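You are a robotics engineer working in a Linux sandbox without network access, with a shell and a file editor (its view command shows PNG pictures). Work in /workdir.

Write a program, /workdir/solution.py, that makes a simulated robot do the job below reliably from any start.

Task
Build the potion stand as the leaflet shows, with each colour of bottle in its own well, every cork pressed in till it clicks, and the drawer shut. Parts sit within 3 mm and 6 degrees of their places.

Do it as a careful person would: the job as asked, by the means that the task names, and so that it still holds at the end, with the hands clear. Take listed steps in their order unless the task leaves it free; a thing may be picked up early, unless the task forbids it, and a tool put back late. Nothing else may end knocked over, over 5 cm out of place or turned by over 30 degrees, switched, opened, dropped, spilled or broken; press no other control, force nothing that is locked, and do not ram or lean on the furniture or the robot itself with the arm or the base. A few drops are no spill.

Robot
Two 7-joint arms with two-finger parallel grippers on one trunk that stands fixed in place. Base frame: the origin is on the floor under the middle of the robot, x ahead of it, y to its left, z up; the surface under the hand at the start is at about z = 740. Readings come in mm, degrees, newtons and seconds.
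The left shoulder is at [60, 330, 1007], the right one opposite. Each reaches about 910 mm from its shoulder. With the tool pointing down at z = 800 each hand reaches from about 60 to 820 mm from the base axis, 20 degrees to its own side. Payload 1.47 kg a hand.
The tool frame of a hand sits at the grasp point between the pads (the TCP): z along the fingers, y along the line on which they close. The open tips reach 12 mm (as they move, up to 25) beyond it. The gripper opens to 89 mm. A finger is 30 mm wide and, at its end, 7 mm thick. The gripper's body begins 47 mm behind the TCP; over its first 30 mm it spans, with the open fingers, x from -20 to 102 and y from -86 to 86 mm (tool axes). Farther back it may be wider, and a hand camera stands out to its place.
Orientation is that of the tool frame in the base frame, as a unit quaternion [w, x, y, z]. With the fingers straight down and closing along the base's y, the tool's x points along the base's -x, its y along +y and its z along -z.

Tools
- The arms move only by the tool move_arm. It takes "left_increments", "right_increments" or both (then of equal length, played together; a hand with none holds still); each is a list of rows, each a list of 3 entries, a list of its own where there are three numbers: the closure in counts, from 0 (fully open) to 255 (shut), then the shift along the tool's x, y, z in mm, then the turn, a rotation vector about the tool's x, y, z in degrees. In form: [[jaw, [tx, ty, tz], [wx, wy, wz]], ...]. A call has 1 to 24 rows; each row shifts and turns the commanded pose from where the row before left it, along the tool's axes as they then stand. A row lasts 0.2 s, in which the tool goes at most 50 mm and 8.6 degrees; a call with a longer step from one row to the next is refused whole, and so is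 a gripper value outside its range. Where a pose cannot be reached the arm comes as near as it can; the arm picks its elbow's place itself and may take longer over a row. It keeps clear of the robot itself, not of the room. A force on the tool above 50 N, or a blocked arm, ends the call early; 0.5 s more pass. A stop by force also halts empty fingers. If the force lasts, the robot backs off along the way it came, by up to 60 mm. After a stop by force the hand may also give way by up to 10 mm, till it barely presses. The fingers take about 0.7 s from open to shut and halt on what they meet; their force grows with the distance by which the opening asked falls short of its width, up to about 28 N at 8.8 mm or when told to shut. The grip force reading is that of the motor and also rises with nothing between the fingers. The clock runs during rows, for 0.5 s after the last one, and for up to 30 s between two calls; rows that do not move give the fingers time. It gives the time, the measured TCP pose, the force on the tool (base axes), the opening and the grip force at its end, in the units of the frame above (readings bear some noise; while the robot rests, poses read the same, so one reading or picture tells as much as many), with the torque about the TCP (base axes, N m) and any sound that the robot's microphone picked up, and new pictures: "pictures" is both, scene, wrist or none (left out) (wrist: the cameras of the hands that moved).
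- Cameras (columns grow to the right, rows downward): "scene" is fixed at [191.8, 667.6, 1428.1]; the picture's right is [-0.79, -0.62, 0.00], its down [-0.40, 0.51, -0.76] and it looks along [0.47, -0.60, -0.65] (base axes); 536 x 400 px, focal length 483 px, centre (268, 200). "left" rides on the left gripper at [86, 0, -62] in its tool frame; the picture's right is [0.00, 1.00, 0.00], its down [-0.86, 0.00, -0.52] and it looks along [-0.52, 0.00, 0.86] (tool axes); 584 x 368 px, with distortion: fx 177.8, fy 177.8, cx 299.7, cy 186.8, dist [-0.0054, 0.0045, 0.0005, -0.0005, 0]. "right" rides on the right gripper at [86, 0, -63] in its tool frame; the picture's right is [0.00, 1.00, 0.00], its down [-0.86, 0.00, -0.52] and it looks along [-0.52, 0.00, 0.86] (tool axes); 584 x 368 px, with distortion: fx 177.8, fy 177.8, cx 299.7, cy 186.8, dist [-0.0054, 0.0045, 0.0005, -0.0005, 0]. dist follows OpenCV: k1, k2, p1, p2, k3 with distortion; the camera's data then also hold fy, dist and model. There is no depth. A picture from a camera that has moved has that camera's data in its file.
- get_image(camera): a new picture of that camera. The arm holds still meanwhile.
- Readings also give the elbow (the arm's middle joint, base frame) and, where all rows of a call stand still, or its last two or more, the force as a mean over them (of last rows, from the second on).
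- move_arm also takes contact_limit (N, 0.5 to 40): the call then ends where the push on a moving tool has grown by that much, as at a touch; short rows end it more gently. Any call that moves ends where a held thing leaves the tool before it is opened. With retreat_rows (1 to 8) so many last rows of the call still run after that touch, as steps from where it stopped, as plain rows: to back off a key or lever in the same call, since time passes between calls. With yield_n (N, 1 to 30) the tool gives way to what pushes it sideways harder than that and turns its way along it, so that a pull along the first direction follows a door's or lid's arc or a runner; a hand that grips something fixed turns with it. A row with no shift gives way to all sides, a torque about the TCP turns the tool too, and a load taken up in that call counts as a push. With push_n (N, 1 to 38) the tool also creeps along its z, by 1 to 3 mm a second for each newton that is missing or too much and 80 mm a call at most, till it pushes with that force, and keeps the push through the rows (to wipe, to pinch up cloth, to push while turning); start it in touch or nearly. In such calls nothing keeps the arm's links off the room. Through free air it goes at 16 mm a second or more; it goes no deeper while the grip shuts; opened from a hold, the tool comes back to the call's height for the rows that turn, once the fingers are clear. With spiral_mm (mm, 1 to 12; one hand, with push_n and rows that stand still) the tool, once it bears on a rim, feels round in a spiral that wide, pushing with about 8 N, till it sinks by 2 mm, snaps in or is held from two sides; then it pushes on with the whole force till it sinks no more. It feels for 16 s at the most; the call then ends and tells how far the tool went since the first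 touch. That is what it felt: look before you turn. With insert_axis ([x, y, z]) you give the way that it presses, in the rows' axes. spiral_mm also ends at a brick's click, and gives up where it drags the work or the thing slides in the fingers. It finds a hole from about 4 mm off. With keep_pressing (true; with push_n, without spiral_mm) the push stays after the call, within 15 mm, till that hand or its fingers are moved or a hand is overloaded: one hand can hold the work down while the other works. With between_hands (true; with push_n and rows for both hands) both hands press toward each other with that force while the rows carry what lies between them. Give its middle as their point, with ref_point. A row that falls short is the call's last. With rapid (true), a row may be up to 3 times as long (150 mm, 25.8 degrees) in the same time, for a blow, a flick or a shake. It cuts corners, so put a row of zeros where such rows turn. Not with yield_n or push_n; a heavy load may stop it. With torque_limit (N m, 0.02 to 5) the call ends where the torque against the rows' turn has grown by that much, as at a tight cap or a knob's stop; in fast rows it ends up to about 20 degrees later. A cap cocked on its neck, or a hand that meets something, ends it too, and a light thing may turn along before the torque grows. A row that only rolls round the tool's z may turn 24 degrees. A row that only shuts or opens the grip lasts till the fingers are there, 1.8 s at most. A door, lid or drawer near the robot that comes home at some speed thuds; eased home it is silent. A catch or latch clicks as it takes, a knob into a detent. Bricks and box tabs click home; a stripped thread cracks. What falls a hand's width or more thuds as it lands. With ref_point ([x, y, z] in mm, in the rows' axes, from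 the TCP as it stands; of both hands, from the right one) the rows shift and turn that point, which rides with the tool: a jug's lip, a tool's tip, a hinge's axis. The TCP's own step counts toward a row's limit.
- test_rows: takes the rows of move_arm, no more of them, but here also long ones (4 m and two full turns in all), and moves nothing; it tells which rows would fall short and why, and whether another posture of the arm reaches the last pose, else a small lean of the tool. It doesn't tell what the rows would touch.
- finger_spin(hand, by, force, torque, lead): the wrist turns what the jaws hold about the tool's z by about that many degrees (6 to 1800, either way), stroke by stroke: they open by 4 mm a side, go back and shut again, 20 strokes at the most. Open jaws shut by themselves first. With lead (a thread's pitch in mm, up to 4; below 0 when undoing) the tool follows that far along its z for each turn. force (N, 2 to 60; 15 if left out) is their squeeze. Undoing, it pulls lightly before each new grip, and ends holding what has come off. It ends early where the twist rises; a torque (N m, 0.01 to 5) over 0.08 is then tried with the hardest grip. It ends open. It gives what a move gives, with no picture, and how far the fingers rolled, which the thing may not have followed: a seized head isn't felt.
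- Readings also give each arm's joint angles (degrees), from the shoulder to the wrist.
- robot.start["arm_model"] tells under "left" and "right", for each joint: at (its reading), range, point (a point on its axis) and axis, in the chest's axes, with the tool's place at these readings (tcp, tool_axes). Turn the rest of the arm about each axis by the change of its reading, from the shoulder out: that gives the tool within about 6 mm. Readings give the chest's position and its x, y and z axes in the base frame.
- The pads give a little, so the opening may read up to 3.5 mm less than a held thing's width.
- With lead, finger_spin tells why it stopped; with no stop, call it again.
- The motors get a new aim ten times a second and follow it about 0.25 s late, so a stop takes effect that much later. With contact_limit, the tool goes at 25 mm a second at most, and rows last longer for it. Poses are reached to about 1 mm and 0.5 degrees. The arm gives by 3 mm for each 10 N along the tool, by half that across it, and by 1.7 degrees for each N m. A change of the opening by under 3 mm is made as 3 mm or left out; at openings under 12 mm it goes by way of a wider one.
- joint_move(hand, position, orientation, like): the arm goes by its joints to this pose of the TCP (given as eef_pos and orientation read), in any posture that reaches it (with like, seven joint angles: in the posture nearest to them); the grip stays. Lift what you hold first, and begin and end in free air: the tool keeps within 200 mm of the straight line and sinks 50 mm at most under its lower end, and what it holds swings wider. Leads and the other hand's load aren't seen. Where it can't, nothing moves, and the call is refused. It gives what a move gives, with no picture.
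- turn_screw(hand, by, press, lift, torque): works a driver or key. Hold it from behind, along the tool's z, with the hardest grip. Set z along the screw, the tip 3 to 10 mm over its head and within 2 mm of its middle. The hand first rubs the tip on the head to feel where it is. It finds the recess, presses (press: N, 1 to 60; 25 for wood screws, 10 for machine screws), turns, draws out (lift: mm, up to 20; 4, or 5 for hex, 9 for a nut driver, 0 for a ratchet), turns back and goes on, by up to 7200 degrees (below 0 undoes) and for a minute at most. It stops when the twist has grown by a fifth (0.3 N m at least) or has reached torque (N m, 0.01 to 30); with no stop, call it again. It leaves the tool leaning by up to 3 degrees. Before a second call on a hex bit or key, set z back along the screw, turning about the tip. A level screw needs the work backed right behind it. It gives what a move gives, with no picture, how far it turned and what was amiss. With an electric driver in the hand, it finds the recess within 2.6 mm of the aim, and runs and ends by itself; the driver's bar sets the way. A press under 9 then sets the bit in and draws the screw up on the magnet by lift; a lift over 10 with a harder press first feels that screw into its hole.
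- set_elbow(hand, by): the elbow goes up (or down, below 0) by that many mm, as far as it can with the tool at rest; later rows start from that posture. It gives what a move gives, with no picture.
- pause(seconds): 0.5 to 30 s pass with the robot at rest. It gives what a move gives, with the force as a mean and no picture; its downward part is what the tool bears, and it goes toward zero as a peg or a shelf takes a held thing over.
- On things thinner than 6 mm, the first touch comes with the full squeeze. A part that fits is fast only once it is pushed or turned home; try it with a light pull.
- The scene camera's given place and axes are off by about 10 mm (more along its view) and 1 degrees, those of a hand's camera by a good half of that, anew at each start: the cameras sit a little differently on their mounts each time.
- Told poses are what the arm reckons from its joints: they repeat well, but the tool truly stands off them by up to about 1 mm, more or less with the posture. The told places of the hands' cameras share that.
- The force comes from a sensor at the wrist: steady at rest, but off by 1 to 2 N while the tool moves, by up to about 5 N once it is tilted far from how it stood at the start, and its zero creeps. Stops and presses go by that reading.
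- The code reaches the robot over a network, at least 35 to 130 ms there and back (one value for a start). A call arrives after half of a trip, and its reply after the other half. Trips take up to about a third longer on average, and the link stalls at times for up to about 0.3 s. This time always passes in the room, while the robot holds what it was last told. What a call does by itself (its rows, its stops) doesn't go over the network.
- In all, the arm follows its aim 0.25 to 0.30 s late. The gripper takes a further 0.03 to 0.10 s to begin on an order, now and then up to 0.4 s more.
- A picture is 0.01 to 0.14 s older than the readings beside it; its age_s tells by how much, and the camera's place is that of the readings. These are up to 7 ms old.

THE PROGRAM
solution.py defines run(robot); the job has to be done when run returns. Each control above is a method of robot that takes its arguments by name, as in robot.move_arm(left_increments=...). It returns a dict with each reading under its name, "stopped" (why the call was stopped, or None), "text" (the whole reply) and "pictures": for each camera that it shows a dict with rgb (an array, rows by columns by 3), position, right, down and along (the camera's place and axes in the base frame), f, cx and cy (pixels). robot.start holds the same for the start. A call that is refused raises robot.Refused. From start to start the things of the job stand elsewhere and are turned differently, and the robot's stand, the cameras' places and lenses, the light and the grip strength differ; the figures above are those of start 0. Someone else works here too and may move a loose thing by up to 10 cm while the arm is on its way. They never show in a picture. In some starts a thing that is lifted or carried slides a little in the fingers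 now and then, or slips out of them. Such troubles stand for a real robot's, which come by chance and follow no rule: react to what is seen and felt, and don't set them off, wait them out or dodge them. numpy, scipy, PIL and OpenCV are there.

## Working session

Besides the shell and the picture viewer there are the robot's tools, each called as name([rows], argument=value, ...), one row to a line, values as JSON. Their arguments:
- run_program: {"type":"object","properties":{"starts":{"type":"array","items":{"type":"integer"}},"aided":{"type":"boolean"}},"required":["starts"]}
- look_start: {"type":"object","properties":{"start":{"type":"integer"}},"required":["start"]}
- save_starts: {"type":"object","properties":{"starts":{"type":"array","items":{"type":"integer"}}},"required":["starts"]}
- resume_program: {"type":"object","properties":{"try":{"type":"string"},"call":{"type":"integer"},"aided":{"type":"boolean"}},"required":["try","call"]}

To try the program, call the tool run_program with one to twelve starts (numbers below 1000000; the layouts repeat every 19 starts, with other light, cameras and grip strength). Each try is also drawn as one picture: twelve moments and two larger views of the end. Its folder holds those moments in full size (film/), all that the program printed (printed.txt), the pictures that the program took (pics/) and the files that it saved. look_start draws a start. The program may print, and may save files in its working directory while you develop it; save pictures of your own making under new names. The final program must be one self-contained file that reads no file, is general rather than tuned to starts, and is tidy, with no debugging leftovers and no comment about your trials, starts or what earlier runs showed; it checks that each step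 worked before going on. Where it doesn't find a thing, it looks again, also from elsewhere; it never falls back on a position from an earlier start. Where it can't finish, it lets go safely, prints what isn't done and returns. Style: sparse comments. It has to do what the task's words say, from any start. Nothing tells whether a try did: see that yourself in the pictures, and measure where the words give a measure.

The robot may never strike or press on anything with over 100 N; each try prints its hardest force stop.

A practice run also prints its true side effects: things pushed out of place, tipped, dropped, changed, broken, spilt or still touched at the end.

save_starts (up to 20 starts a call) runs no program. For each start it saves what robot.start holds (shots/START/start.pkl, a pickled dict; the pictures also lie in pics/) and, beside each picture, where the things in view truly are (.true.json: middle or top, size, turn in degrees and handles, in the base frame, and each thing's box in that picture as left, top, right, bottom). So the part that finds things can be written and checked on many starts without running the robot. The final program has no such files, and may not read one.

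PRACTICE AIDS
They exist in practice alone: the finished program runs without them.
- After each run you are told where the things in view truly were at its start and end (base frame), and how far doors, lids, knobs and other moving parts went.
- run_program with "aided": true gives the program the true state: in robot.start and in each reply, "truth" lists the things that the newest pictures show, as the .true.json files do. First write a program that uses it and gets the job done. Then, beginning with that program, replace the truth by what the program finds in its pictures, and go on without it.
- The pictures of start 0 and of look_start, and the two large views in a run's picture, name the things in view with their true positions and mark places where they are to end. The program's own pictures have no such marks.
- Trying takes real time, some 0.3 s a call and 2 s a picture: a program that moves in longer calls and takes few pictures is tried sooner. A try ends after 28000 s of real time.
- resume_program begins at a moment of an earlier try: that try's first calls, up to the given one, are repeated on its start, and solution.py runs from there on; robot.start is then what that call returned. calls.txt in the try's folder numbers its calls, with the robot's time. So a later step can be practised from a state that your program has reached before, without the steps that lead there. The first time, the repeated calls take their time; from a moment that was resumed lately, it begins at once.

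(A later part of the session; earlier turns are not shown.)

run_program(starts=[128,131,133,137,138,139,140,141])

```text
start 128: the program ran to its end; ended at 1104 s after 726 calls; force stops 0; side effects: none; picture: runs/058_start128/film.png
truly, at the start (base frame, mm): potion stand base middle [601.0, 87.0, 757.0], turned -88.0 degrees; stepped side middle [627.0, 223.0, 830.0], turned 2.0 degrees; stepped side middle [635.0, -47.0, 830.0], turned 2.0 degrees; three-well shelf middle [464.0, -177.0, 760.0], turned -88.0 degrees; two-well shelf middle [539.0, -175.0, 760.0], turned -88.0 degrees; potions sign middle [689.0, -165.0, 766.0], turned -88.0 degrees; herb drawer middle [774.0, -177.0, 762.0], turned -14.0 degrees; potion bottle middle [527.0, 211.0, 769.0], turned -136.0 degrees; potion bottle middle [367.0, 356.0, 751.0], turned -85.0 degrees; potion bottle middle [665.0, 389.0, 769.0], turned -106.0 degrees; potion bottle middle [604.0, 340.0, 769.0], turned 59.0 degrees; potion bottle middle [691.0, 283.0, 769.0], turned 78.0 degrees; cork middle [464.0, 414.0, 753.0], turned -12.0 degrees; cork middle [672.0, 345.0, 753.0], turned -151.0 degrees; cork middle [556.0, 421.0, 753.0], turned 10.0 degrees; cork middle [640.0, 247.0, 753.0], turned 8.0 degrees
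truly, at the end (base frame, mm): potion stand base middle [565.0, 70.0, 757.0], turned -88.0 degrees; stepped side middle [562.0, 132.0, 836.0], turned 2.0 degrees; stepped side middle [568.0, 8.0, 836.0], turned 2.0 degrees; three-well shelf middle [537.0, 69.0, 799.0], turned -87.0 degrees; two-well shelf middle [579.0, 71.0, 839.0], turned -87.0 degrees; potions sign middle [457.0, -78.0, 747.0], turned 180.0 degrees; herb drawer middle [774.0, -178.0, 762.0], turned -14.0 degrees; potion bottle middle [527.0, 211.0, 769.0], turned -136.0 degrees; potion bottle middle [367.0, 356.0, 751.0], turned -85.0 degrees; potion bottle middle [665.0, 389.0, 769.0], turned -106.0 degrees; potion bottle middle [604.0, 340.0, 769.0], turned 59.0 degrees; potion bottle middle [691.0, 283.0, 769.0], turned 78.0 degrees; cork middle [672.0, 344.0, 754.0], turned -75.0 degrees; cork middle [556.0, 422.0, 754.0], turned 64.0 degrees; cork middle [641.0, 248.0, 754.0], turned 56.0 degrees; cork middle [506.0, 268.0, 754.0], turned 134.0 degrees
[334 487s] drop [37.3  19.63  8.  ] -16.0
[337 492s] the sign slipped out of the right hand
[463 735s] the fingers missed the sign
[534 859s] the right hand didn't get to its place (out of reach)
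[560 897s] the fingers missed the sign
[570 907s] the fingers missed the sign
[591 933s] the fingers missed the sign
[726 1104s] Not in place: sign, drawer, yellow bottle, pink bottle, green bottle, red bottle, blue bottle, cork of the yellow bottle, cork of the pink bottle, cork of the green bottle, cork of the red bottle, cork of the blue bottle
[726 1104s] real time 1311.15 cpu 202.9

start 131: the program ran to its end; ended at 1224 s after 707 calls; force stops 0; side effects: none; picture: runs/058_start131/film.png
truly, at the start (base frame, mm): potion stand base middle [588.0, 52.0, 757.0], turned -90.0 degrees; stepped side middle [619.0, 187.0, 830.0], turned 0.0 degrees; stepped side middle [617.0, -83.0, 830.0], turned 0.0 degrees; three-well shelf middle [441.0, -207.0, 760.0], turned -90.0 degrees; two-well shelf middle [516.0, -207.0, 760.0], turned -90.0 degrees; potions sign middle [666.0, -204.0, 766.0], turned -90.0 degrees; herb drawer middle [591.0, -203.0, 762.0], turned -90.0 degrees; potion bottle middle [533.0, 205.0, 769.0], turned 103.0 degrees; potion bottle middle [555.0, 384.0, 769.0], turned 32.0 degrees; potion bottle middle [708.0, 300.0, 769.0], turned 32.0 degrees; potion bottle middle [360.0, 396.0, 751.0], turned 99.0 degrees; potion bottle middle [350.0, 263.0, 751.0], turned 90.0 degrees; cork middle [498.0, 163.0, 753.0], turned 100.0 degrees; cork middle [668.0, 280.0, 753.0], turned 78.0 degrees; cork middle [654.0, 340.0, 753.0], turned -135.0 degrees; cork middle [404.0, 168.0, 753.0], turned -148.0 degrees
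truly, at the end (base frame, mm): potion stand base middle [554.0, 64.0, 757.0], turned -88.0 degrees; stepped side middle [552.0, 126.0, 836.0], turned 2.0 degrees; stepped side middle [557.0, 2.0, 836.0], turned 2.0 degrees; three-well shelf middle [527.0, 63.0, 799.0], turned -88.0 degrees; two-well shelf middle [568.0, 65.0, 839.0], turned -87.0 degrees; potions sign middle [597.0, 66.0, 917.0], turned -88.0 degrees; herb drawer middle [591.0, -203.0, 762.0], turned -90.0 degrees; potion bottle middle [533.0, 205.0, 769.0], turned 103.0 degrees; potion bottle middle [555.0, 384.0, 769.0], turned 32.0 degrees; potion bottle middle [708.0, 300.0, 769.0], turned 32.0 degrees; potion bottle middle [360.0, 396.0, 751.0], turned 99.0 degrees; potion bottle middle [350.0, 263.0, 751.0], turned 90.0 degrees; cork middle [484.0, 252.0, 754.0], turned 180.0 degrees; cork middle [667.0, 280.0, 754.0], turned 168.0 degrees; cork middle [653.0, 340.0, 754.0], turned 135.0 degrees; cork middle [404.0, 167.0, 754.0], turned -58.0 degrees
[276 419s] drop [ 30.32 -15.24   8.  ] -19.34
[279 423s] the sign slipped out of the right hand
[568 968s] drop [0.51 0.   0.62]
[572 973s] the sign slipped out of the right hand
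[622 1075s] the sign slipped out of the right hand
[707 1224s] Not in place: drawer, yellow bottle, pink bottle, green bottle, red bottle, blue bottle, cork of the yellow bottle, cork of the pink bottle, cork of the green bottle, cork of the red bottle, cork of the blue bottle
[707 1224s] real time 1411.02 cpu 282.23

start 133: the program ran to its end; ended at 806 s after 506 calls; force stops 0; side effects: none; picture: runs/058_start133/film.png
truly, at the start (base frame, mm): potion stand base middle [675.0, 23.0, 757.0], turned -87.0 degrees; stepped side middle [698.0, 159.0, 830.0], turned 3.0 degrees; stepped side middle [711.0, -110.0, 830.0], turned 3.0 degrees; three-well shelf middle [542.0, -244.0, 760.0], turned -87.0 degrees; two-well shelf middle [617.0, -240.0, 760.0], turned -87.0 degrees; potions sign middle [767.0, -228.0, 766.0], turned -87.0 degrees; herb drawer middle [520.0, -57.0, 762.0], turned 59.0 degrees; potion bottle middle [580.0, 221.0, 769.0], turned 6.0 degrees; potion bottle middle [767.0, 275.0, 769.0], turned -134.0 degrees; potion bottle middle [639.0, 240.0, 769.0], turned -83.0 degrees; potion bottle middle [428.0, 313.0, 751.0], turned 98.0 degrees; potion bottle middle [500.0, 190.0, 769.0], turned 74.0 degrees; cork middle [738.0, 208.0, 753.0], turned 105.0 degrees; cork middle [611.0, 397.0, 747.0], turned 108.0 degrees; cork middle [700.0, 394.0, 748.0], turned 38.0 degrees; cork middle [467.0, 356.0, 753.0], turned -101.0 degrees
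truly, at the end (base frame, mm): potion stand base middle [639.0, 36.0, 757.0], turned -84.0 degrees; stepped side middle [633.0, 97.0, 836.0], turned 6.0 degrees; stepped side middle [645.0, -26.0, 836.0], turned 6.0 degrees; three-well shelf middle [611.0, 33.0, 799.0], turned -84.0 degrees; two-well shelf middle [653.0, 37.0, 839.0], turned -84.0 degrees; potions sign middle [773.0, -11.0, 747.0], turned -80.0 degrees; herb drawer middle [520.0, -57.0, 762.0], turned 59.0 degrees; potion bottle middle [580.0, 221.0, 769.0], turned 6.0 degrees; potion bottle middle [767.0, 275.0, 769.0], turned -134.0 degrees; potion bottle middle [639.0, 240.0, 769.0], turned -83.0 degrees; potion bottle middle [428.0, 313.0, 751.0], turned 98.0 degrees; potion bottle middle [501.0, 190.0, 769.0], turned 74.0 degrees; cork middle [740.0, 208.0, 754.0], turned 21.0 degrees; cork middle [611.0, 397.0, 747.0], turned 108.0 degrees; cork middle [700.0, 395.0, 747.0], turned 14.0 degrees; cork middle [468.0, 356.0, 754.0], turned -14.0 degrees
[271 378s] drop [ 26.05 -22.53   8.  ] -18.18
[274 382s] the sign slipped out of the right hand
[422 642s] no grip for the sign
[442 680s] no grip for the sign
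[476 758s] the fingers missed the sign
[506 806s] Not in place: sign, drawer, yellow bottle, pink bottle, green bottle, red bottle, blue bottle, cork of the yellow bottle, cork of the pink bottle, cork of the green bottle, cork of the red bottle, cork of the blue bottle
[506 806s] real time 980.42 cpu 185.81

start 137: the program ran to its end; ended at 1250 s after 887 calls; force stops 0; side effects: none; picture: runs/058_start137/film.png
truly, at the start (base frame, mm): potion stand base middle [632.0, 23.0, 757.0], turned -90.0 degrees; stepped side middle [662.0, 158.0, 830.0], turned 0.0 degrees; stepped side middle [663.0, -112.0, 830.0], turned 0.0 degrees; three-well shelf middle [488.0, -237.0, 760.0], turned -90.0 degrees; two-well shelf middle [563.0, -237.0, 760.0], turned -90.0 degrees; potions sign middle [713.0, -232.0, 766.0], turned -90.0 degrees; herb drawer middle [638.0, -232.0, 762.0], turned -90.0 degrees; potion bottle middle [438.0, 343.0, 769.0], turned -179.0 degrees; potion bottle middle [720.0, 216.0, 769.0], turned -12.0 degrees; potion bottle middle [570.0, 416.0, 751.0], turned 176.0 degrees; potion bottle middle [449.0, 185.0, 769.0], turned -175.0 degrees; potion bottle middle [557.0, 145.0, 769.0], turned 36.0 degrees; cork middle [505.0, 357.0, 753.0], turned -61.0 degrees; cork middle [438.0, 147.0, 753.0], turned -66.0 degrees; cork middle [700.0, 404.0, 747.0], turned 59.0 degrees; cork middle [492.0, 236.0, 753.0], turned -17.0 degrees
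truly, at the end (base frame, mm): potion stand base middle [635.0, 23.0, 757.0], turned -90.0 degrees; stepped side middle [636.0, 85.0, 836.0], turned 0.0 degrees; stepped side middle [635.0, -39.0, 836.0], turned 0.0 degrees; three-well shelf middle [608.0, 23.0, 799.0], turned -90.0 degrees; two-well shelf middle [650.0, 23.0, 839.0], turned -90.0 degrees; potions sign middle [678.0, 23.0, 917.0], turned -90.0 degrees; herb drawer middle [601.0, 23.0, 776.0], turned -90.0 degrees; potion bottle middle [609.0, 58.0, 821.0], turned 36.0 degrees; potion bottle middle [608.0, 22.0, 821.0], turned 13.0 degrees; potion bottle middle [608.0, -13.0, 821.0], turned 107.0 degrees; potion bottle middle [650.0, 42.0, 861.0], turned -30.0 degrees; potion bottle middle [650.0, 3.0, 861.0], turned 5.0 degrees; cork middle [608.0, 22.0, 847.0], turned -144.0 degrees; cork middle [608.0, -13.0, 847.0], turned 45.0 degrees; cork middle [650.0, 42.0, 887.0], turned 164.0 degrees; cork middle [609.0, 58.0, 847.0], turned 105.0 degrees
[426 609s] the green bottle isn't where it was
[887 1250s] The potion stand is built.
[887 1250s] real time 1520.2 cpu 193.12

start 138: the program ran to its end; ended at 1232 s after 872 calls; force stops 0; side effects: none; picture: runs/058_start138/film.png
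truly, at the start (base frame, mm): potion stand base middle [529.0, 72.0, 757.0], turned -91.0 degrees; stepped side middle [561.0, 207.0, 830.0], turned -1.0 degrees; stepped side middle [556.0, -63.0, 830.0], turned -1.0 degrees; three-well shelf middle [378.0, -185.0, 760.0], turned -91.0 degrees; two-well shelf middle [453.0, -186.0, 760.0], turned -91.0 degrees; potions sign middle [603.0, -184.0, 766.0], turned -91.0 degrees; herb drawer middle [520.0, -143.0, 762.0], turned -95.0 degrees; potion bottle middle [453.0, 195.0, 769.0], turned -25.0 degrees; potion bottle middle [414.0, 283.0, 769.0], turned -132.0 degrees; potion bottle middle [542.0, 335.0, 769.0], turned 174.0 degrees; potion bottle middle [567.0, 389.0, 769.0], turned -99.0 degrees; potion bottle middle [376.0, 427.0, 769.0], turned -162.0 degrees; cork middle [338.0, 257.0, 753.0], turned 35.0 degrees; cork middle [497.0, 249.0, 753.0], turned -14.0 degrees; cork middle [638.0, 390.0, 754.0], turned -85.0 degrees; cork middle [578.0, 442.0, 750.0], turned 69.0 degrees
truly, at the end (base frame, mm): potion stand base middle [531.0, 72.0, 757.0], turned -91.0 degrees; stepped side middle [532.0, 134.0, 836.0], turned -1.0 degrees; stepped side middle [529.0, 10.0, 836.0], turned -1.0 degrees; three-well shelf middle [503.0, 72.0, 799.0], turned -91.0 degrees; two-well shelf middle [545.0, 71.0, 839.0], turned -91.0 degrees; potions sign middle [573.0, 71.0, 917.0], turned -91.0 degrees; herb drawer middle [497.0, 72.0, 776.0], turned -91.0 degrees; potion bottle middle [504.0, 108.0, 821.0], turned -105.0 degrees; potion bottle middle [504.0, 72.0, 821.0], turned 82.0 degrees; potion bottle middle [503.0, 36.0, 821.0], turned -68.0 degrees; potion bottle middle [546.0, 91.0, 861.0], turned -42.0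 degrees; potion bottle middle [545.0, 51.0, 861.0], turned -8.0 degrees; cork middle [504.0, 108.0, 847.0], turned -167.0 degrees; cork middle [545.0, 51.0, 887.0], turned -146.0 degrees; cork middle [504.0, 72.0, 847.0], turned -126.0 degrees; cork middle [503.0, 36.0, 847.0], turned -36.0 degrees
[766 1080s] the cork of the blue bottle isn't where it was
[872 1232s] The potion stand is built.
[872 1232s] real time 1479.4 cpu 199.26

start 139: the program ran to its end; ended at 1292 s after 906 calls; force stops 0; side effects: none; picture: runs/058_start139/film.png
truly, at the start (base frame, mm): potion stand base middle [611.0, -65.0, 757.0], turned -91.0 degrees; stepped side middle [643.0, 70.0, 830.0], turned -1.0 degrees; stepped side middle [639.0, -200.0, 830.0], turned -1.0 degrees; three-well shelf middle [462.0, -323.0, 760.0], turned -91.0 degrees; two-well shelf middle [537.0, -324.0, 760.0], turned -91.0 degrees; potions sign middle [687.0, -321.0, 766.0], turned -91.0 degrees; herb drawer middle [433.0, -61.0, 762.0], turned 127.0 degrees; potion bottle middle [563.0, 325.0, 752.0], turned 1.0 degrees; potion bottle middle [691.0, 108.0, 769.0], turned 143.0 degrees; potion bottle middle [745.0, 179.0, 769.0], turned 17.0 degrees; potion bottle middle [546.0, 186.0, 769.0], turned 16.0 degrees; potion bottle middle [675.0, 284.0, 769.0], turned 76.0 degrees; cork middle [541.0, 58.0, 753.0], turned -156.0 degrees; cork middle [432.0, 50.0, 753.0], turned 15.0 degrees; cork middle [398.0, 295.0, 747.0], turned -160.0 degrees; cork middle [608.0, 274.0, 753.0], turned -37.0 degrees
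truly, at the end (base frame, mm): potion stand base middle [612.0, -64.0, 757.0], turned -91.0 degrees; stepped side middle [613.0, -2.0, 836.0], turned -1.0 degrees; stepped side middle [612.0, -126.0, 836.0], turned -1.0 degrees; three-well shelf middle [585.0, -64.0, 799.0], turned -91.0 degrees; two-well shelf middle [627.0, -64.0, 839.0], turned -91.0 degrees; potions sign middle [655.0, -65.0, 917.0], turned -91.0 degrees; herb drawer middle [578.0, -64.0, 776.0], turned -91.0 degrees; potion bottle middle [585.0, -27.0, 821.0], turned -59.0 degrees; potion bottle middle [585.0, -64.0, 821.0], turned -179.0 degrees; potion bottle middle [584.0, -100.0, 821.0], turned 60.0 degrees; potion bottle middle [628.0, -45.0, 861.0], turned 98.0 degrees; potion bottle middle [627.0, -84.0, 861.0], turned 40.0 degrees; cork middle [585.0, -27.0, 847.0], turned 164.0 degrees; cork middle [627.0, -84.0, 887.0], turned 170.0 degrees; cork middle [584.0, -100.0, 847.0], turned 44.0 degrees; cork middle [585.0, -64.0, 847.0], turned -168.0 degrees
[333 483s] the cork of the pink bottle lies otherwise than was thought
[906 1292s] The potion stand is built.
[906 1292s] real time 1569.54 cpu 200.34

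start 140: the program ran to its end; ended at 1140 s after 819 calls; force stops 0; side effects: none; picture: runs/058_start140/film.png
truly, at the start (base frame, mm): potion stand base middle [664.0, -57.0, 757.0], turned -91.0 degrees; stepped side middle [697.0, 77.0, 830.0], turned -1.0 degrees; stepped side middle [690.0, -193.0, 830.0], turned -1.0 degrees; three-well shelf middle [512.0, -313.0, 760.0], turned -91.0 degrees; two-well shelf middle [587.0, -315.0, 760.0], turned -91.0 degrees; potions sign middle [737.0, -314.0, 766.0], turned -91.0 degrees; herb drawer middle [662.0, -312.0, 762.0], turned -91.0 degrees; potion bottle middle [622.0, 156.0, 769.0], turned 142.0 degrees; potion bottle middle [793.0, 270.0, 769.0], turned -11.0 degrees; potion bottle middle [526.0, 128.0, 769.0], turned -114.0 degrees; potion bottle middle [519.0, 332.0, 751.0], turned -4.0 degrees; potion bottle middle [734.0, 278.0, 769.0], turned -57.0 degrees; cork middle [433.0, 231.0, 747.0], turned 154.0 degrees; cork middle [753.0, 43.0, 753.0], turned -28.0 degrees; cork middle [606.0, 79.0, 753.0], turned -146.0 degrees; cork middle [742.0, 141.0, 753.0], turned -2.0 degrees
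truly, at the end (base frame, mm): potion stand base middle [666.0, -56.0, 757.0], turned -91.0 degrees; stepped side middle [667.0, 6.0, 836.0], turned -1.0 degrees; stepped side middle [664.0, -118.0, 836.0], turned -1.0 degrees; three-well shelf middle [638.0, -55.0, 799.0], turned -91.0 degrees; two-well shelf middle [680.0, -56.0, 839.0], turned -91.0 degrees; potions sign middle [708.0, -57.0, 917.0], turned -91.0 degrees; herb drawer middle [632.0, -55.0, 776.0], turned -91.0 degrees; potion bottle middle [640.0, -19.0, 821.0], turned 61.0 degrees; potion bottle middle [639.0, -55.0, 821.0], turned -40.0 degrees; potion bottle middle [638.0, -91.0, 821.0], turned -154.0 degrees; potion bottle middle [680.0, -36.0, 861.0], turned -90.0 degrees; potion bottle middle [679.0, -76.0, 861.0], turned -37.0 degrees; cork middle [680.0, -36.0, 887.0], turned 166.0 degrees; cork middle [639.0, -55.0, 847.0], turned -170.0 degrees; cork middle [638.0, -91.0, 847.0], turned -167.0 degrees; cork middle [640.0, -19.0, 847.0], turned 108.0 degrees
[819 1140s] The potion stand is built.
[819 1140s] real time 1378.28 cpu 176.28

start 141: the program ran to its end; ended at 1264 s after 903 calls; force stops 0; side effects: none; picture: runs/058_start141/film.png
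truly, at the start (base frame, mm): potion stand base middle [440.0, -63.0, 757.0], turned -89.0 degrees; stepped side middle [468.0, 72.0, 830.0], turned 1.0 degrees; stepped side middle [472.0, -198.0, 830.0], turned 1.0 degrees; three-well shelf middle [299.0, -325.0, 760.0], turned -89.0 degrees; two-well shelf middle [374.0, -324.0, 760.0], turned -89.0 degrees; potions sign middle [524.0, -317.0, 766.0], turned -89.0 degrees; herb drawer middle [308.0, -152.0, 762.0], turned 84.0 degrees; potion bottle middle [291.0, 129.0, 769.0], turned 177.0 degrees; potion bottle middle [477.0, 198.0, 769.0], turned 114.0 degrees; potion bottle middle [254.0, 324.0, 751.0], turned -180.0 degrees; potion bottle middle [242.0, 137.0, 769.0], turned 68.0 degrees; potion bottle middle [354.0, 312.0, 763.0], turned 180.0 degrees; cork middle [372.0, 48.0, 753.0], turned -95.0 degrees; cork middle [406.0, 226.0, 753.0], turned 163.0 degrees; cork middle [528.0, 260.0, 753.0], turned -41.0 degrees; cork middle [485.0, 275.0, 753.0], turned -89.0 degrees
truly, at the end (base frame, mm): potion stand base middle [444.0, -62.0, 757.0], turned -89.0 degrees; stepped side middle [443.0, 0.0, 836.0], turned 1.0 degrees; stepped side middle [445.0, -124.0, 836.0], turned 1.0 degrees; three-well shelf middle [416.0, -62.0, 799.0], turned -89.0 degrees; two-well shelf middle [458.0, -62.0, 839.0], turned -89.0 degrees; potions sign middle [486.0, -62.0, 917.0], turned -89.0 degrees; herb drawer middle [410.0, -62.0, 776.0], turned -89.0 degrees; potion bottle middle [416.0, -26.0, 821.0], turned 18.0 degrees; potion bottle middle [417.0, -62.0, 821.0], turned -124.0 degrees; potion bottle middle [417.0, -98.0, 821.0], turned 69.0 degrees; potion bottle middle [458.0, -41.0, 861.0], turned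 -86.0 degrees; potion bottle middle [459.0, -82.0, 861.0], turned 2.0 degrees; cork middle [417.0, -62.0, 847.0], turned -173.0 degrees; cork middle [459.0, -82.0, 887.0], turned 165.0 degrees; cork middle [416.0, -26.0, 847.0], turned -144.0 degrees; cork middle [458.0, -41.0, 887.0], turned -170.0 degrees
[903 1264s] The potion stand is built.
[903 1264s] real time 1530.19 cpu 201.0
```

```bash
cd /workdir; ls; ls src; wc -l src/*; cat mk.sh; ls runs | tail -20
```

```text
__pycache__
ba.py
cal4.pkl
cal8.pkl
calls.py
d.py
dev.py
devcfg.json
dims.pkl
drops.py
e1.py
e2.py
e3.py
e4.py
e5.py
e6.py
ed.py
f1.py
f2.py
f3.py
f4.py
f5.py
harness.py
hook.py
hook_drop.py
hook_exp.py
hook_off.py
jm.pkl
jm2.pkl
kitp.py
lib0.py
m2.py
m3.py
mk.sh
mock.py
mont.py
o1.txt
o2.txt
off.py
off2.py
pics
raw.py
runs
shots
show.py
solution.py
src
start0
starts.pkl
t1.py
t10.py
t100.py
t101.py
t102.py
t103.py
t104.py
t105.py
t106.py
t107.py
t108.py
t109.py
t11.py
t110.py
t111.py
t112.py
t113.py
t114.py
t115.py
t116.py
t117.py
t118.py
t119.py
t12.py
t120.py
t121.py
t122.py
t123.py
t124.py
t125.py
t126.py
t127.py
t128.py
t129.py
t13.py
t130.py
t131.py
t132.py
t14.py
t15.py
t16.py
t17.py
t18.py
t19.py
t2.py
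t20.py
t21.py
t22.py
t23.py
t24.py
t25.py
t26.py
t27.py
t3.py
t30.py
t31.py
t32.py
t33.py
t34.py
t35.py
t36.py
t4.py
t40.py
t41.py
t42.py
t43.py
t44.py
t45.py
t46.py
t47.py
t5.py
t50.py
t51.py
t52.py
t53.py
t54.py
t55.py
t56.py
t57.py
t58.py
t6.py
t60.py
t61.py
t62.py
t63.py
t64.py
t65.py
t66.py
t67.py
t68.py
t69.py
t7.py
t70.py
t71.py
t72.py
t73.py
t74.py
t75.py
t76.py
t77.py
t78.py
t79.py
t8.py
t80.py
t81.py
t82.py
t83.py
t84.py
t85.py
t86.py
t87.py
t88.py
t89.py
t9.py
t90.py
t91.py
t92.py
t93.py
t94.py
t95.py
t96.py
t97.py
t98.py
t99.py
tr.sh
unused.py
v
x0.py
10_kin.py
20_shape.py
30_view.py
40_kit.py
50_hand.py
60_world.py
70_find.py
72_hunt.py
75_plan.py
80_build.py
   148 src/10_kin.py
   144 src/20_shape.py
   228 src/30_view.py
   144 src/40_kit.py
   170 src/50_hand.py
   268 src/60_world.py
   237 src/70_find.py
   146 src/72_hunt.py
   206 src/75_plan.py
   811 src/80_build.py
  2502 total
#!/bin/sh
cd /workdir; if [ "$1" = final ]; then cat src/*.py | grep -v -E '^ *log\(|# DEV' > solution.py; else cat src/*.py harness.py > solution.py; [ -n "$1" ] && echo "{\"try\":\"$1\",\"call\":$2}" > devcfg.json; fi; python -m py_compile solution.py
056_start134
056_start135
056_start136
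057_start119
057_start128
057_start131
057_start132
057_start133
057_start134
057_start135
057_start136
058_start128
058_start131
058_start133
058_start137
058_start138
058_start139
058_start140
058_start141
x88
```

```bash
cd /workdir; cat runs/058_start128/printed.txt | tail -30; echo ------; cat runs/058_start133/printed.txt | tail -30; wc -l runs/058_start128/trace.txt runs/058_start133/trace.txt
```

```text
[334 487s] drop [37.3  19.63  8.  ] -16.0
[337 492s] the sign slipped out of the right hand
[463 735s] the fingers missed the sign
[534 859s] the right hand didn't get to its place (out of reach)
[560 897s] the fingers missed the sign
[570 907s] the fingers missed the sign
[591 933s] the fingers missed the sign
[726 1104s] Not in place: sign, drawer, yellow bottle, pink bottle, green bottle, red bottle, blue bottle, cork of the yellow bottle, cork of the pink bottle, cork of the green bottle, cork of the red bottle, cork of the blue bottle
[726 1104s] real time 1311.15 cpu 202.9
------
[271 378s] drop [ 26.05 -22.53   8.  ] -18.18
[274 382s] the sign slipped out of the right hand
[422 642s] no grip for the sign
[442 680s] no grip for the sign
[476 758s] the fingers missed the sign
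[506 806s] Not in place: sign, drawer, yellow bottle, pink bottle, green bottle, red bottle, blue bottle, cork of the yellow bottle, cork of the pink bottle, cork of the green bottle, cork of the red bottle, cork of the blue bottle
[506 806s] real time 980.42 cpu 185.81
  275 runs/058_start128/trace.txt
  169 runs/058_start133/trace.txt
  444 total
```

```bash
cd /workdir; cat src/80_build.py | sed -n 1,420p
```

```text
# ---------------------------------------------------------------- the job

WELLS = {"yellow": (14, 20, 78), "pink": (14, -20, 78), "green": (-28, 0, 38), "red": (-28, 36, 38),
         "blue": (-28, -36, 38)}
TINTS = {"yellow": (0.2, -1.05), "pink": (0.62, 0.3), "red": (1.0, -0.06), "green": (-0.58, -0.78),
         "blue": (-0.27, 0.62)}
WOOD = (0.17, -0.16)
BENCH = np.r_[patch((-260, 110), (-380, 420), 30),
              patch((130, 200), (220, 420), 30), patch((130, 200), (-380, -220), 30)]
HOLDERS = [(0, 0, BASE_THICKNESS), (30, 135, 7.5), (30, -135, 7.5), (-145, -260, 9), (-70, -260, 9), (80, -255, 0)]
WIDE = (4, 3, 2, 1.5, 1.2)

JOINTS = {SIDE: [(-30, 0, -7.5), (32, 0, -7.5)], LOWER_SHELF: [(0, 62, 0), (0, -62, 0)],
          UPPER_SHELF: [(0, 62, 0), (0, -62, 0)], SIGN: [(0, 62, 0), (0, -62, 0)],
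          DRAWER: [(23, 58, 16), (23, -58, 16)], BOTTLE: [(0, 0, 0)], CORK: [(0, 0, -8)]}
PLAY = {BASE: (0.5, 0.5, 0.3, 0.05, 0.05, 0.3), SIDE: (0.5, 0.5, 0.3, 0.5, 0.2, 0.4),
        LOWER_SHELF: (0.6, 0.6, 0.3, 0.2, 0.4, 0.4), UPPER_SHELF: (0.6, 0.8, 0.3, 0.2, 0.4, 0.4),
        SIGN: (0.6, 1.5, 0.4, 0.3, 2, 0.4), DRAWER: (1, 0.7, 0.3, 0.2, 0.2, 0.5),
        BOTTLE: (0.8, 0.9, 0.4, 1.5, 1.5, 0.01), CORK: (1.2, 1.2, 0.7, 1.5, 1.5, 0.01)}


class Builder(World):
    def __init__(self, robot):
        super().__init__(robot)
        self.base = Thing("base", BASE)
        self.sides = [Thing(name, SIDE, (0.27, 0.4), shift(0, y, 0), [self.base], 7.5)
                      for name, y in (("left side", 62), ("right side", -62))]
        self.shelves = [Thing("three-well shelf", LOWER_SHELF, WOOD, shift(-28, 0, 33.5), self.sides, 12),
                        Thing("two-well shelf", UPPER_SHELF, WOOD, shift(14, 0, 73.5), self.sides, 12)]
        self.sign = Thing("sign", SIGN, (0.085, -0.1), shift(42.5, 0, 138), self.sides, 22)
        self.drawer = Thing("drawer", DRAWER, (-0.35, -0.35), shift(-26.7, 0, 0), self.sides, 46)
        self.bottles = [Thing(f"{colour} bottle", BOTTLE, TINTS[colour], shift(*p), [self.shelves[p[0] > 0]], 6)
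                        for colour, p in WELLS.items()]
        self.corks = [Thing(f"cork of the {b.name}", CORK, (0.27, -0.31), b.seat @ shift(z=45.5), [b], 8.2)
                      for b in self.bottles]
        self.parts = [*self.sides, *self.shelves, self.sign, self.drawer, *self.bottles, *self.corks]
        self.things += [self.base, *self.parts]
        self.base.placed = self.base.done = True
        self.stance, self.fingers = None, []

    def calibrate(self):
        """Aligns each camera on its own fingers and finds the mat; says if all that was seen well."""
        self.fingers, views, aligned = [], [], True
        for hand in self.hands:
            fingers = []
            for opening in 18, 50, 89:
                hand.open(opening)
                fingers.append(finger_fit(hand, hand.snapshot()))
            aligned &= align_camera(hand, fingers) > 0.5
            self.fingers += fingers
            views.append(self.view(hand, hand.picture))
        board = find_board(views)
        log("calibrate", aligned, board and board.support)
        if aligned and board and board.support > 0.62:
            self.board.pose, self.board.lost = board.pose, False
        return not self.board.lost

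    def get_bearings(self):
        for turned in 20, -40, 40, -20:
            if self.calibrate():
                return
            for hand in self.hands:
                hand.line(moved(hand.aimed, (-30, 0, 25)) @ spin("z", turned))
        raise Trouble("the mat with the kit isn't to be found")

    def take_stock(self):
        """Checks which parts are in their holders on the mat, and finds the others."""
        for thing, holder in zip(self.things[1:], HOLDERS):
            thing.pose, thing.lost = self.board.pose @ shift(*holder), False
        views = list(self.survey(carry(self.board.pose, BENCH)))
        known = [t for t in self.things if not t.lost]
        fits = [Fit(t.shape, t.pose, [2, 2, 1, 0.3, 0.3, 0.5], views=views) for t in known]
        Problem(views + [f.views[0] for f in self.fingers], fits + self.fingers, mounts=True).solve(WIDE)
        for t, f in zip(known, fits):
            t.pose, t.lost = f.pose, bool(t in self.parts and f.support < 0.5)
        log("stock", [round(f.support, 2) for f in fits], self.board.pose[:3, 3])
        if fits[known.index(self.base)].support < 0.5:
            self.base.pose = self.fit_stand(views, [self.base], self.solids([self.base])).pose
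        for group in [t for t in self.parts if t.lost and t not in self.corks], self.corks:
            search = Search(self, views, carry(self.board.pose, (-30, 20, 0)), 430)
            for thing in group:
                search.find(thing)

    def target(self, thing):
        """Where a part belongs, going by the parts that take it."""
        R, p = self.base.pose[:3, :3], thing.seat[:3, 3]
        if len(thing.hosts) == 1:
            host = thing.hosts[0]
            return frame(carry(host.pose @ inv(host.seat), p), R)
        mouth = np.array([-25, 0, 16] if thing is self.drawer else [0, 0, thing.depth])
        left, right = (carry(side.pose, p + mouth) for side in thing.hosts)
        y = unit(np.cross(R[:, 2], np.cross(left - right, R[:, 2])))
        R = np.c_[np.cross(y, R[:, 2]), y, R[:, 2]]
        return frame((left + right) / 2 - R @ mouth, R)

    def goal(self, thing):
        """The pose in which a hand lets a part go, and the way by which it comes there."""
        T = self.target(thing)
        if thing is self.drawer:
            return T @ shift(-26.5, 0, 0.9), -32 * T[:3, 0]
        return T @ shift(z=3.5 * (thing.shape is CORK)), (thing.depth + 12) * UP

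    def stand(self):
        return [t for t in self.things if t.placed]

    def holder(self, thing):
        return next((h for h in self.hands if h.load is thing), None)

    def lose(self, thing):
        if not self.holder(thing):
            self.doubted.append(thing.pose)
            thing.lost = True

    def loose(self):
        return [t for t in self.parts if not t.placed and not t.lost]

    # -------------------------------------------------------------- looking

    def dropped_in(self, thing):
        """Whether a part that was lost over its seat is seen in it or on it."""
        thing.pose = self.target(thing)
        for hand in self.hands:
            self.watch(hand, thing)
        thing.lost = not self.measure(thing, 0.6)
        return not thing.lost

    def seek(self, thing):
        """Looks for a lost part: round its last place first, then all over the bench."""
        if thing is self.sign and thing.lost_at_seat() and self.dropped_in(thing):
            return
        bench, searches = carry(self.board.pose, BENCH), []
        areas = [] if thing.pose is None else [(thing.pose[:3, 3], 110)]
        for centre, half in areas + [(bench.mean(0), 470)]:
            points = patch(span(centre[0], half), span(centre[1], half), 10 + half / 16, self.board.pose[2, 3])
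            stages, views = (2, 4, 6) if thing.shape in ROUND else (4,), []
            for view in self.survey(points[points[:, 0] > bench[:, 0].min() - 30], 3.5 if half < 200 else 2.5):
                views.append(view)
                if len(views) in stages and half < 200 and Search(self, views, centre, half + 30).find(thing):
                    return
            searches += [Search(self, views, centre, half + 30)] * bool(views)
            if views and searches[-1].find(thing):
                return
        last_resorts = [(s, Search.anywhere) for s in searches[:1]] + [(s, Search.faintly) for s in searches[::-1]]
        if not any(search.find(thing, way) for search, way in last_resorts):
            thing.pose, thing.tries = None, thing.tries + 9
            raise Trouble(f"the {thing.name} isn't to be found")

    def confirm(self, thing, view):
        """Checks in a close view that a loose part is still there, and brings its pose up to date.

        Less is asked of the view where a part was doubted before and then found in the same place."""
        others, doubts = grown(self.solids([thing]), 1), self.doubts(thing.pose)
        for slack in (1, 4):
            fit = Fit(thing.shape, thing.pose, np.array([1.5 * slack, 1.5 * slack, 0.4, 0.5, 0.5, 3 * slack]))
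            if slack > 1:
                fit.scatter([view], others)
            view.wobble = Unknown([0.3, 0.3, 0.3, 0.05, 0.05, 0.05])
            Problem([view], [fit], others).solve()
            log("confirm", fit.support, int(fit.seen), fit.x)
            if fit.support > 0.5 - 0.07 * min(doubts, 3) and fit.seen > 10:
                rival = thing.shape in ROUND and Search(self, [view], fit.pose[:3, 3], 10).rival(thing, fit)
                thing.pose = (rival or fit).pose
                if rival:
                    raise Trouble(f"the {thing.name} is turned otherwise than was thought")
                return
        self.lose(thing)
        raise Trouble(f"the {thing.name} isn't where it was")

    def fit_stand(self, views, parts, others):
        """The stand as one rigid body that is level on the mat."""
        shape = compound([(t.shape, t.seat) for t in parts])
        height, tries = self.board.pose[2, 3] + BASE_THICKNESS, []
        level = shift(*self.base.pose[:2, 3], height) @ spin("z", yaw_of(self.base.pose))

        def starts():
            yield from ((level, slack) for slack in (1, 3, 9))
            if max(t[0] for t in tries) < 0.5:
                seeds = sweep(views, shape, [level @ spin("z", a) for a in range(-40, 41, 4)], 110, 4, others, 120)
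                yield from ((seed, 4) for _, seed in seeds[:3])

        for start, slack in starts():
            fit = Fit(shape, start, [slack, slack, 0.7, 0.1, 0.1, slack / 2])
            for view in views:
                view.wobble = Unknown(np.repeat((0.8, 0.2), 3))
            if slack > 1:
                fit.scatter(views, others)
            Problem(views, [fit], others).solve(WIDE)
            tries.append((fit.support - 0.005 * slack - 0.1 * (start is not level), fit, [v.wobble for v in views]))
            if fit.support > 0.65:
                break
        _, fit, wobbles = max(tries, key=lambda t: t[0])
        for view, wobble in zip(views, wobbles):
            view.wobble = wobble
        return fit

    def find_stand(self, views, *apart):
        """Brings the place of the stand's parts up to date, all but those kept apart; returns them."""
        parts = [t for t in self.stand() if t not in apart]
        others = joined(grown(self.solids([*parts, *apart]), 0.6), *[grown(t.boxes(), 2) for t in apart])
        whole = self.fit_stand(views, parts, others)
        log("stand", whole.support, int(whole.seen), whole.x)
        if whole.support < 0.4:
            raise Trouble("the stand isn't where it was")
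        for part in parts:
            part.pose = whole.pose @ part.seat
        return parts

    def fit_part(self, views, thing, others):
        """A part near where it is thought to be; in the fingers it may have slid down and turned."""
        hand = self.holder(thing)
        if hand:
            anchor = hand.pose @ shift(z=tip_reach(hand.width) - 8)
            down = -unit(UP - hand.pose[2, 1] * hand.pose[:3, 1])
            fits = [Fit(thing.shape, thing.pose, [1.5, 0.6, 1.5, 1, 3, 1], anchor)]
            fits += [Fit(thing.shape, moved(thing.pose, slid * down), [2.5, 0.6, 2.5, 1, 6, 1], anchor)
                     for slid in range(-5, 26, 5)]
        else:
            free = np.array([1, 0.1, 0, 0, 0, 0.1] if thing is self.drawer else [1.0] * 6)
            fits = [Fit(thing.shape, self.target(thing), 0.1 + slack * free) for slack in (1, 3, 8)]
        for k, fit in enumerate(fits):
            if k:
                fit.scatter(views, others, 4, 200)
            Problem(views, [fit], others, steady=True).solve()
            if fits[0].support > 0.7:
                break
        log("  part", np.array([100 * f.support for f in fits]).astype(int))
        for fit in fits:
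            short = (self.target(thing) - fit.pose)[:3, 3]
            sunk = np.linalg.norm(short) < 40 and short @ unit(self.goal(thing)[1]) > 3.5
            if sunk or (hand and not hand.pinches(placed(thing.shape.boxes, fit.pose))):
                fit.support = 0.0
        size = np.ptp(corners(thing.shape.boxes), axis=0).max()

        def merit(fit):
            far = gap(fit.pose, thing.pose)[0]
            odds = 0.04 * (fit is fits[0]) - 0.003 * far - 0.3 * (far / size) ** 2
            colour = thing.shape is CORK and fit.support > 0 and colouring(views, thing, fit.pose, others)
            return fit.support * fit.seen / (fit.seen + 8) + odds + colour

        return max(fits, key=merit)

    def measure(self, thing, least=0.42):
        """Fits the stand part by part, and with it one that is held or was just let go; says if that was seen."""
        hand, views = self.holder(thing), [self.look(h) for h in self.hands]
        parts = self.find_stand(views, thing)
        fit = self.fit_part(views, thing, grown(self.solids([thing]), 0.6))
        fits = [Fit(t.shape, t.pose, PLAY[t.shape], t.pose) for t in parts]
        Problem(views, fits + [fit], grown(self.solids([*parts, thing]), 0.6)).solve((2, 1.5, 1.2, 1.2))
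        log("measure", fit.support, int(fit.seen), untwist(inv(fit.anchor) @ fit.pose @ inv(thing.pose) @ fit.anchor))
        for part, f in zip(parts, fits):
            part.pose = f.pose
        if fit.support < least:
            return False
        thing.pose = fit.pose
        if hand:
            hand.grip = inv(hand.pose) @ thing.pose
        return True

    def watch(self, hand, thing, final=None, afresh=True):
        """Brings a hand's camera to where it best shows a part against its seat.

        If the other hand holds the part, final is that hand's pose at the seat."""
        mate, at = self.other(hand), thing.pose
        pose, obstacles = mate.pose, joined(self.obstacles(), mate.solid())
        hand.open(30)
        if final is not None:
            swept = [placed(mate.boxes(mate.opening + 16, mate.opening), T) for T in (final, final @ shift(z=-45))]
            obstacles = joined(obstacles, *swept)
            pose = moved(final, (self.engagement(thing) + 3) * unit(self.goal(thing)[1]))
            at = pose @ mate.grip
        fits = [Fit(t.shape, T, [3, 3, 3, 2, 2, 2]) for t, T in [(thing, at)] + [(h, h.pose) for h in thing.hosts]]
        joints = list(zip(carry(at, JOINTS[thing.shape]), fits[1:] * 2))
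        weights = np.ones(3) - 0.8 * unit(self.goal(thing)[1]) ** 2 * (final is not None)
        others, own = self.solids([thing, *thing.hosts]), self.lens(mate, pose)
        own.blockers, blockers = mate.own_blockers(pose), placed(mate.boxes(), pose)

        def cost(T):
            lens = self.lens(hand, T)
            lens.blockers = joined(lens.blockers, blockers)
            return 4 * max(0.4, Problem([own, lens], fits, others).doubt(joints, weights))

        best = np.inf, None, None
        if not afresh and self.clearance(hand, hand.q, hand.boxes(), obstacles) > 14:
            best = cost(hand.pose), None, None
        options = self.viewpoints(hand, np.mean([p for p, _ in joints], 0), obstacles, 20)
        options = [(cost(T) + 0.3 + 0.6 * (1 + T[2, 2]), T) for T in options
                   if best[0] > 2.1 and not hand.failed_near(T)
                   and not (afresh and gap(T @ hand.camera, hand.pose @ hand.camera)[0] < 70)]
        for least, T in sorted(options, key=lambda o: o[0]):
            q = self.reachable(hand, T, 20, obstacles) if least < best[0] - 0.1 else None
            if q is not None and least + hand.chain.strain(q)[0] / 3 < best[0] and self.route(hand, T, q):
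                best = least + hand.chain.strain(q)[0] / 3, T, q
        log("watch", best[0], best[2])
        if best[1] is not None:
            try:
                self.travel(hand, *best[1:], may_park=False)
            except Trouble:
                hand.failures.append(best[1])
                raise

    # -------------------------------------------------------------- planning

    def engagement(self, thing):
        """How far the hand carries a part into its seat."""
        return np.linalg.norm(self.goal(thing)[1]) - 12 - 3.5 * (thing.shape is CORK)

    def around_seat(self, thing, ignore=()):
        return self.obstacles([thing, *ignore, *thing.hosts[:thing.shape is CORK]])

    def plan(self, thing, start=None, ignore=()):
        start = thing.pose if start is None else start
        holds = product(self.hands, [grip for grip in GRIPS[thing.shape] if grip.seats])
        return Transfer(holds, thing.shape, start, *self.goal(thing), self.obstacles([thing, *ignore]),
                        self.around_seat(thing, ignore))

    def free_places(self, thing):
        """Yields the poses in which a part can be set down on the mat, place by place; the handiest first."""
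        porch = box((-150, 75), span(0, 107), (0, 50), self.base.pose)
        solids = joined(self.solids([thing]), porch)
        radius = np.ptp(corners(thing.shape.boxes), axis=0).max() / 2
        P = carry(self.board.pose, patch((-170, 60), span(0, 320), 20))
        room = point_gaps(P + 3 * UP, solids).min(1) - radius
        ways = [np.linalg.norm(P - p, axis=1) for p in (carry(self.base.pose, (-120, 0, 0)), thing.pose[:3, 3])]
        rests = resting(thing)[:1 + (thing.shape is BOTTLE)]
        if thing.shape is CORK and thing.pose[2, 2] < -0.7:
            rests = [shift(z=13.5) @ spin("y", 125)]
        for rest in rests:
            turns, taken = [spin("z", a) @ rest for a in range(0, 360, 45)], []
            for p in P[np.argsort(ways[0] + ways[1] / 2 - 6 * np.minimum(room, 35))]:
                if len(taken) < 6 and all(np.linalg.norm(p - other) > 70 for other in taken):
                    poses = [moved(T, p + 0.5 * UP) for T in turns]
                    poses = [T for T in poses if box_gap(placed(thing.shape.boxes, T), solids) > 5]
                    if poses:
                        taken.append(p)
                        yield poses[:1] if thing.shape is BOTTLE and rest[2, 2] > 0.9 else poses

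    def detour(self, thing):
        """A transfer to a place from which the part can be seated; None if there is none."""
        obstacles = self.obstacles([thing])
        holds = list(dict.fromkeys((s.hand, s.grip) for s in islice(self.picks(thing, obstacles), 40)))
        for poses in self.free_places(thing) if holds else ():
            options = []
            for pose in poses:
                there = Transfer(holds, thing.shape, thing.pose, pose, 30 * UP, obstacles, obstacles)
                if there.pick:
                    options.append((there.cost + min(20, self.plan(thing, pose).cost), there))
            if options:
                return min(options, key=lambda o: o[0])[1]
        return None

    def takers(self, giver, hold, thing):
        """The grips by which the other hand can take a part out of this hold, each with its cost of seating it."""
        taker, seat, options = self.other(giver), (*self.goal(thing), self.around_seat(thing)), []
        for grip, twin in product(GRIPS[thing.shape], alike(thing.shape, np.eye(4))):
            turned = Grip(twin @ grip.pose @ shift(z=tip_reach(grip.width)), grip.width, grip.cost, grip.seats)
            if box_gap(turned.swept(taker, 12), hold.swept(giver, 9)) > 5:
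                puts = stances(taker, grip, thing.shape, *seat, (9, 4)) if grip.seats else []
                options.append((min(best_stance(puts, 1)[0], 12 + grip.cost + 3 * grip.seats), turned))
        return sorted(options, key=lambda o: o[0])

    def picks(self, thing, obstacles):
        """Yields the stances in which a hand can take a loose part, the best first."""
        more = ASKEW[thing.shape] if thing.shape in ROUND and abs(thing.pose[2, 2]) < 0.7 else []
        options = [s for hand, grip in product(self.hands, GRIPS[thing.shape] + more)
                   for s in pick_ups(hand, grip, thing.shape, thing.pose, obstacles)[:3]]
        return (s for s in sorted(options, key=lambda s: s.cost) if s.q is not None)

    def relay(self, thing):
        """The best way to pick a part up for handing it over, or None. The tips may touch what it lies on."""
        costs = [(2 * s.cost + s.strain / 2 + cost, s)
                 for s in islice(self.picks(thing, placed(self.obstacles([thing]), shift(z=-1.6))), 12)
                 for cost, _ in self.takers(s.hand, s.grip, thing)[:1]]
        return min(costs, key=lambda c: c[0], default=(0, None))[1]

    def shut_in(self):
        """Bottles and corks near the stand that no hand could take once it is built."""
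        built = joined(*[placed(t.shape.boxes, self.base.pose @ t.seat) for t in self.parts if t.shape is not CORK])
        return [t for t in self.loose() if t.shape in ROUND and gap(t.pose, self.base.pose)[0] < 170
                and not any(self.picks(t, joined(self.obstacles(self.loose()), grown(built, 5))))]

    def in_the_way(self, thing):
        """Loose parts that lie on the way to a part's seat."""
        goal, way = self.goal(thing)
        path = joined(*[placed(thing.shape.boxes, moved(goal, way * t)) for t in (0, 0.5, 1)])
        return [t for t in self.loose() if t is not thing and box_gap(t.boxes(), path) < 4]

    # -------------------------------------------------------------- handling

    def approach(self, stance, pose, q):
        self.stance = stance
        self.make_room(stance.hand, stance.q)
        self.travel(stance.hand, pose, q)

    def pick(self, thing, stance):
        hand, believed = stance.hand, thing.pose
        log("pick", thing.name, tell(stance))
        hand.open(stance.opening)
        self.approach(stance, stance.off, stance.q[1])
        self.confirm(thing, self.look(hand))
        self.grasp(thing, stance, thing.pose @ inv(believed), stance.obstacles)
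        hand.go(moved(hand.aimed, stance.way), 6)

    def grasp(self, thing, stance, correction, obstacles):
        """Shuts the fingers on a part; the edges of a thin one only hold if the tips bear on what it lies on."""
        hand, grip, goal = stance.hand, stance.grip, correction @ stance.pose
        if box_gap(placed(hand.boxes(stance.opening, grip.width), goal), obstacles) < -0.5:
            raise Trouble(f"the {thing.name} lies otherwise than was thought")
        flat = corners(thing.boxes())[:, 2].max() < self.height(thing.pose[:3, 3]) + 5
        near = moved(goal, 3 * flat * UP)
        hand.go(goal @ shift(z=-32))
        if not hand.line(near, contact_limit=6) and gap(hand.pose, near)[0] > 4:
            hand.line(goal @ shift(z=-45))
            self.lose(thing)
            raise Trouble(f"the fingers met something at the {thing.name}")
        if flat:
            hand.line(moved(goal, -5 * UP), 0.8, contact_limit=3)
            hand.line(moved(hand.aimed, -0.6 * UP))
        hand.open(0)
```

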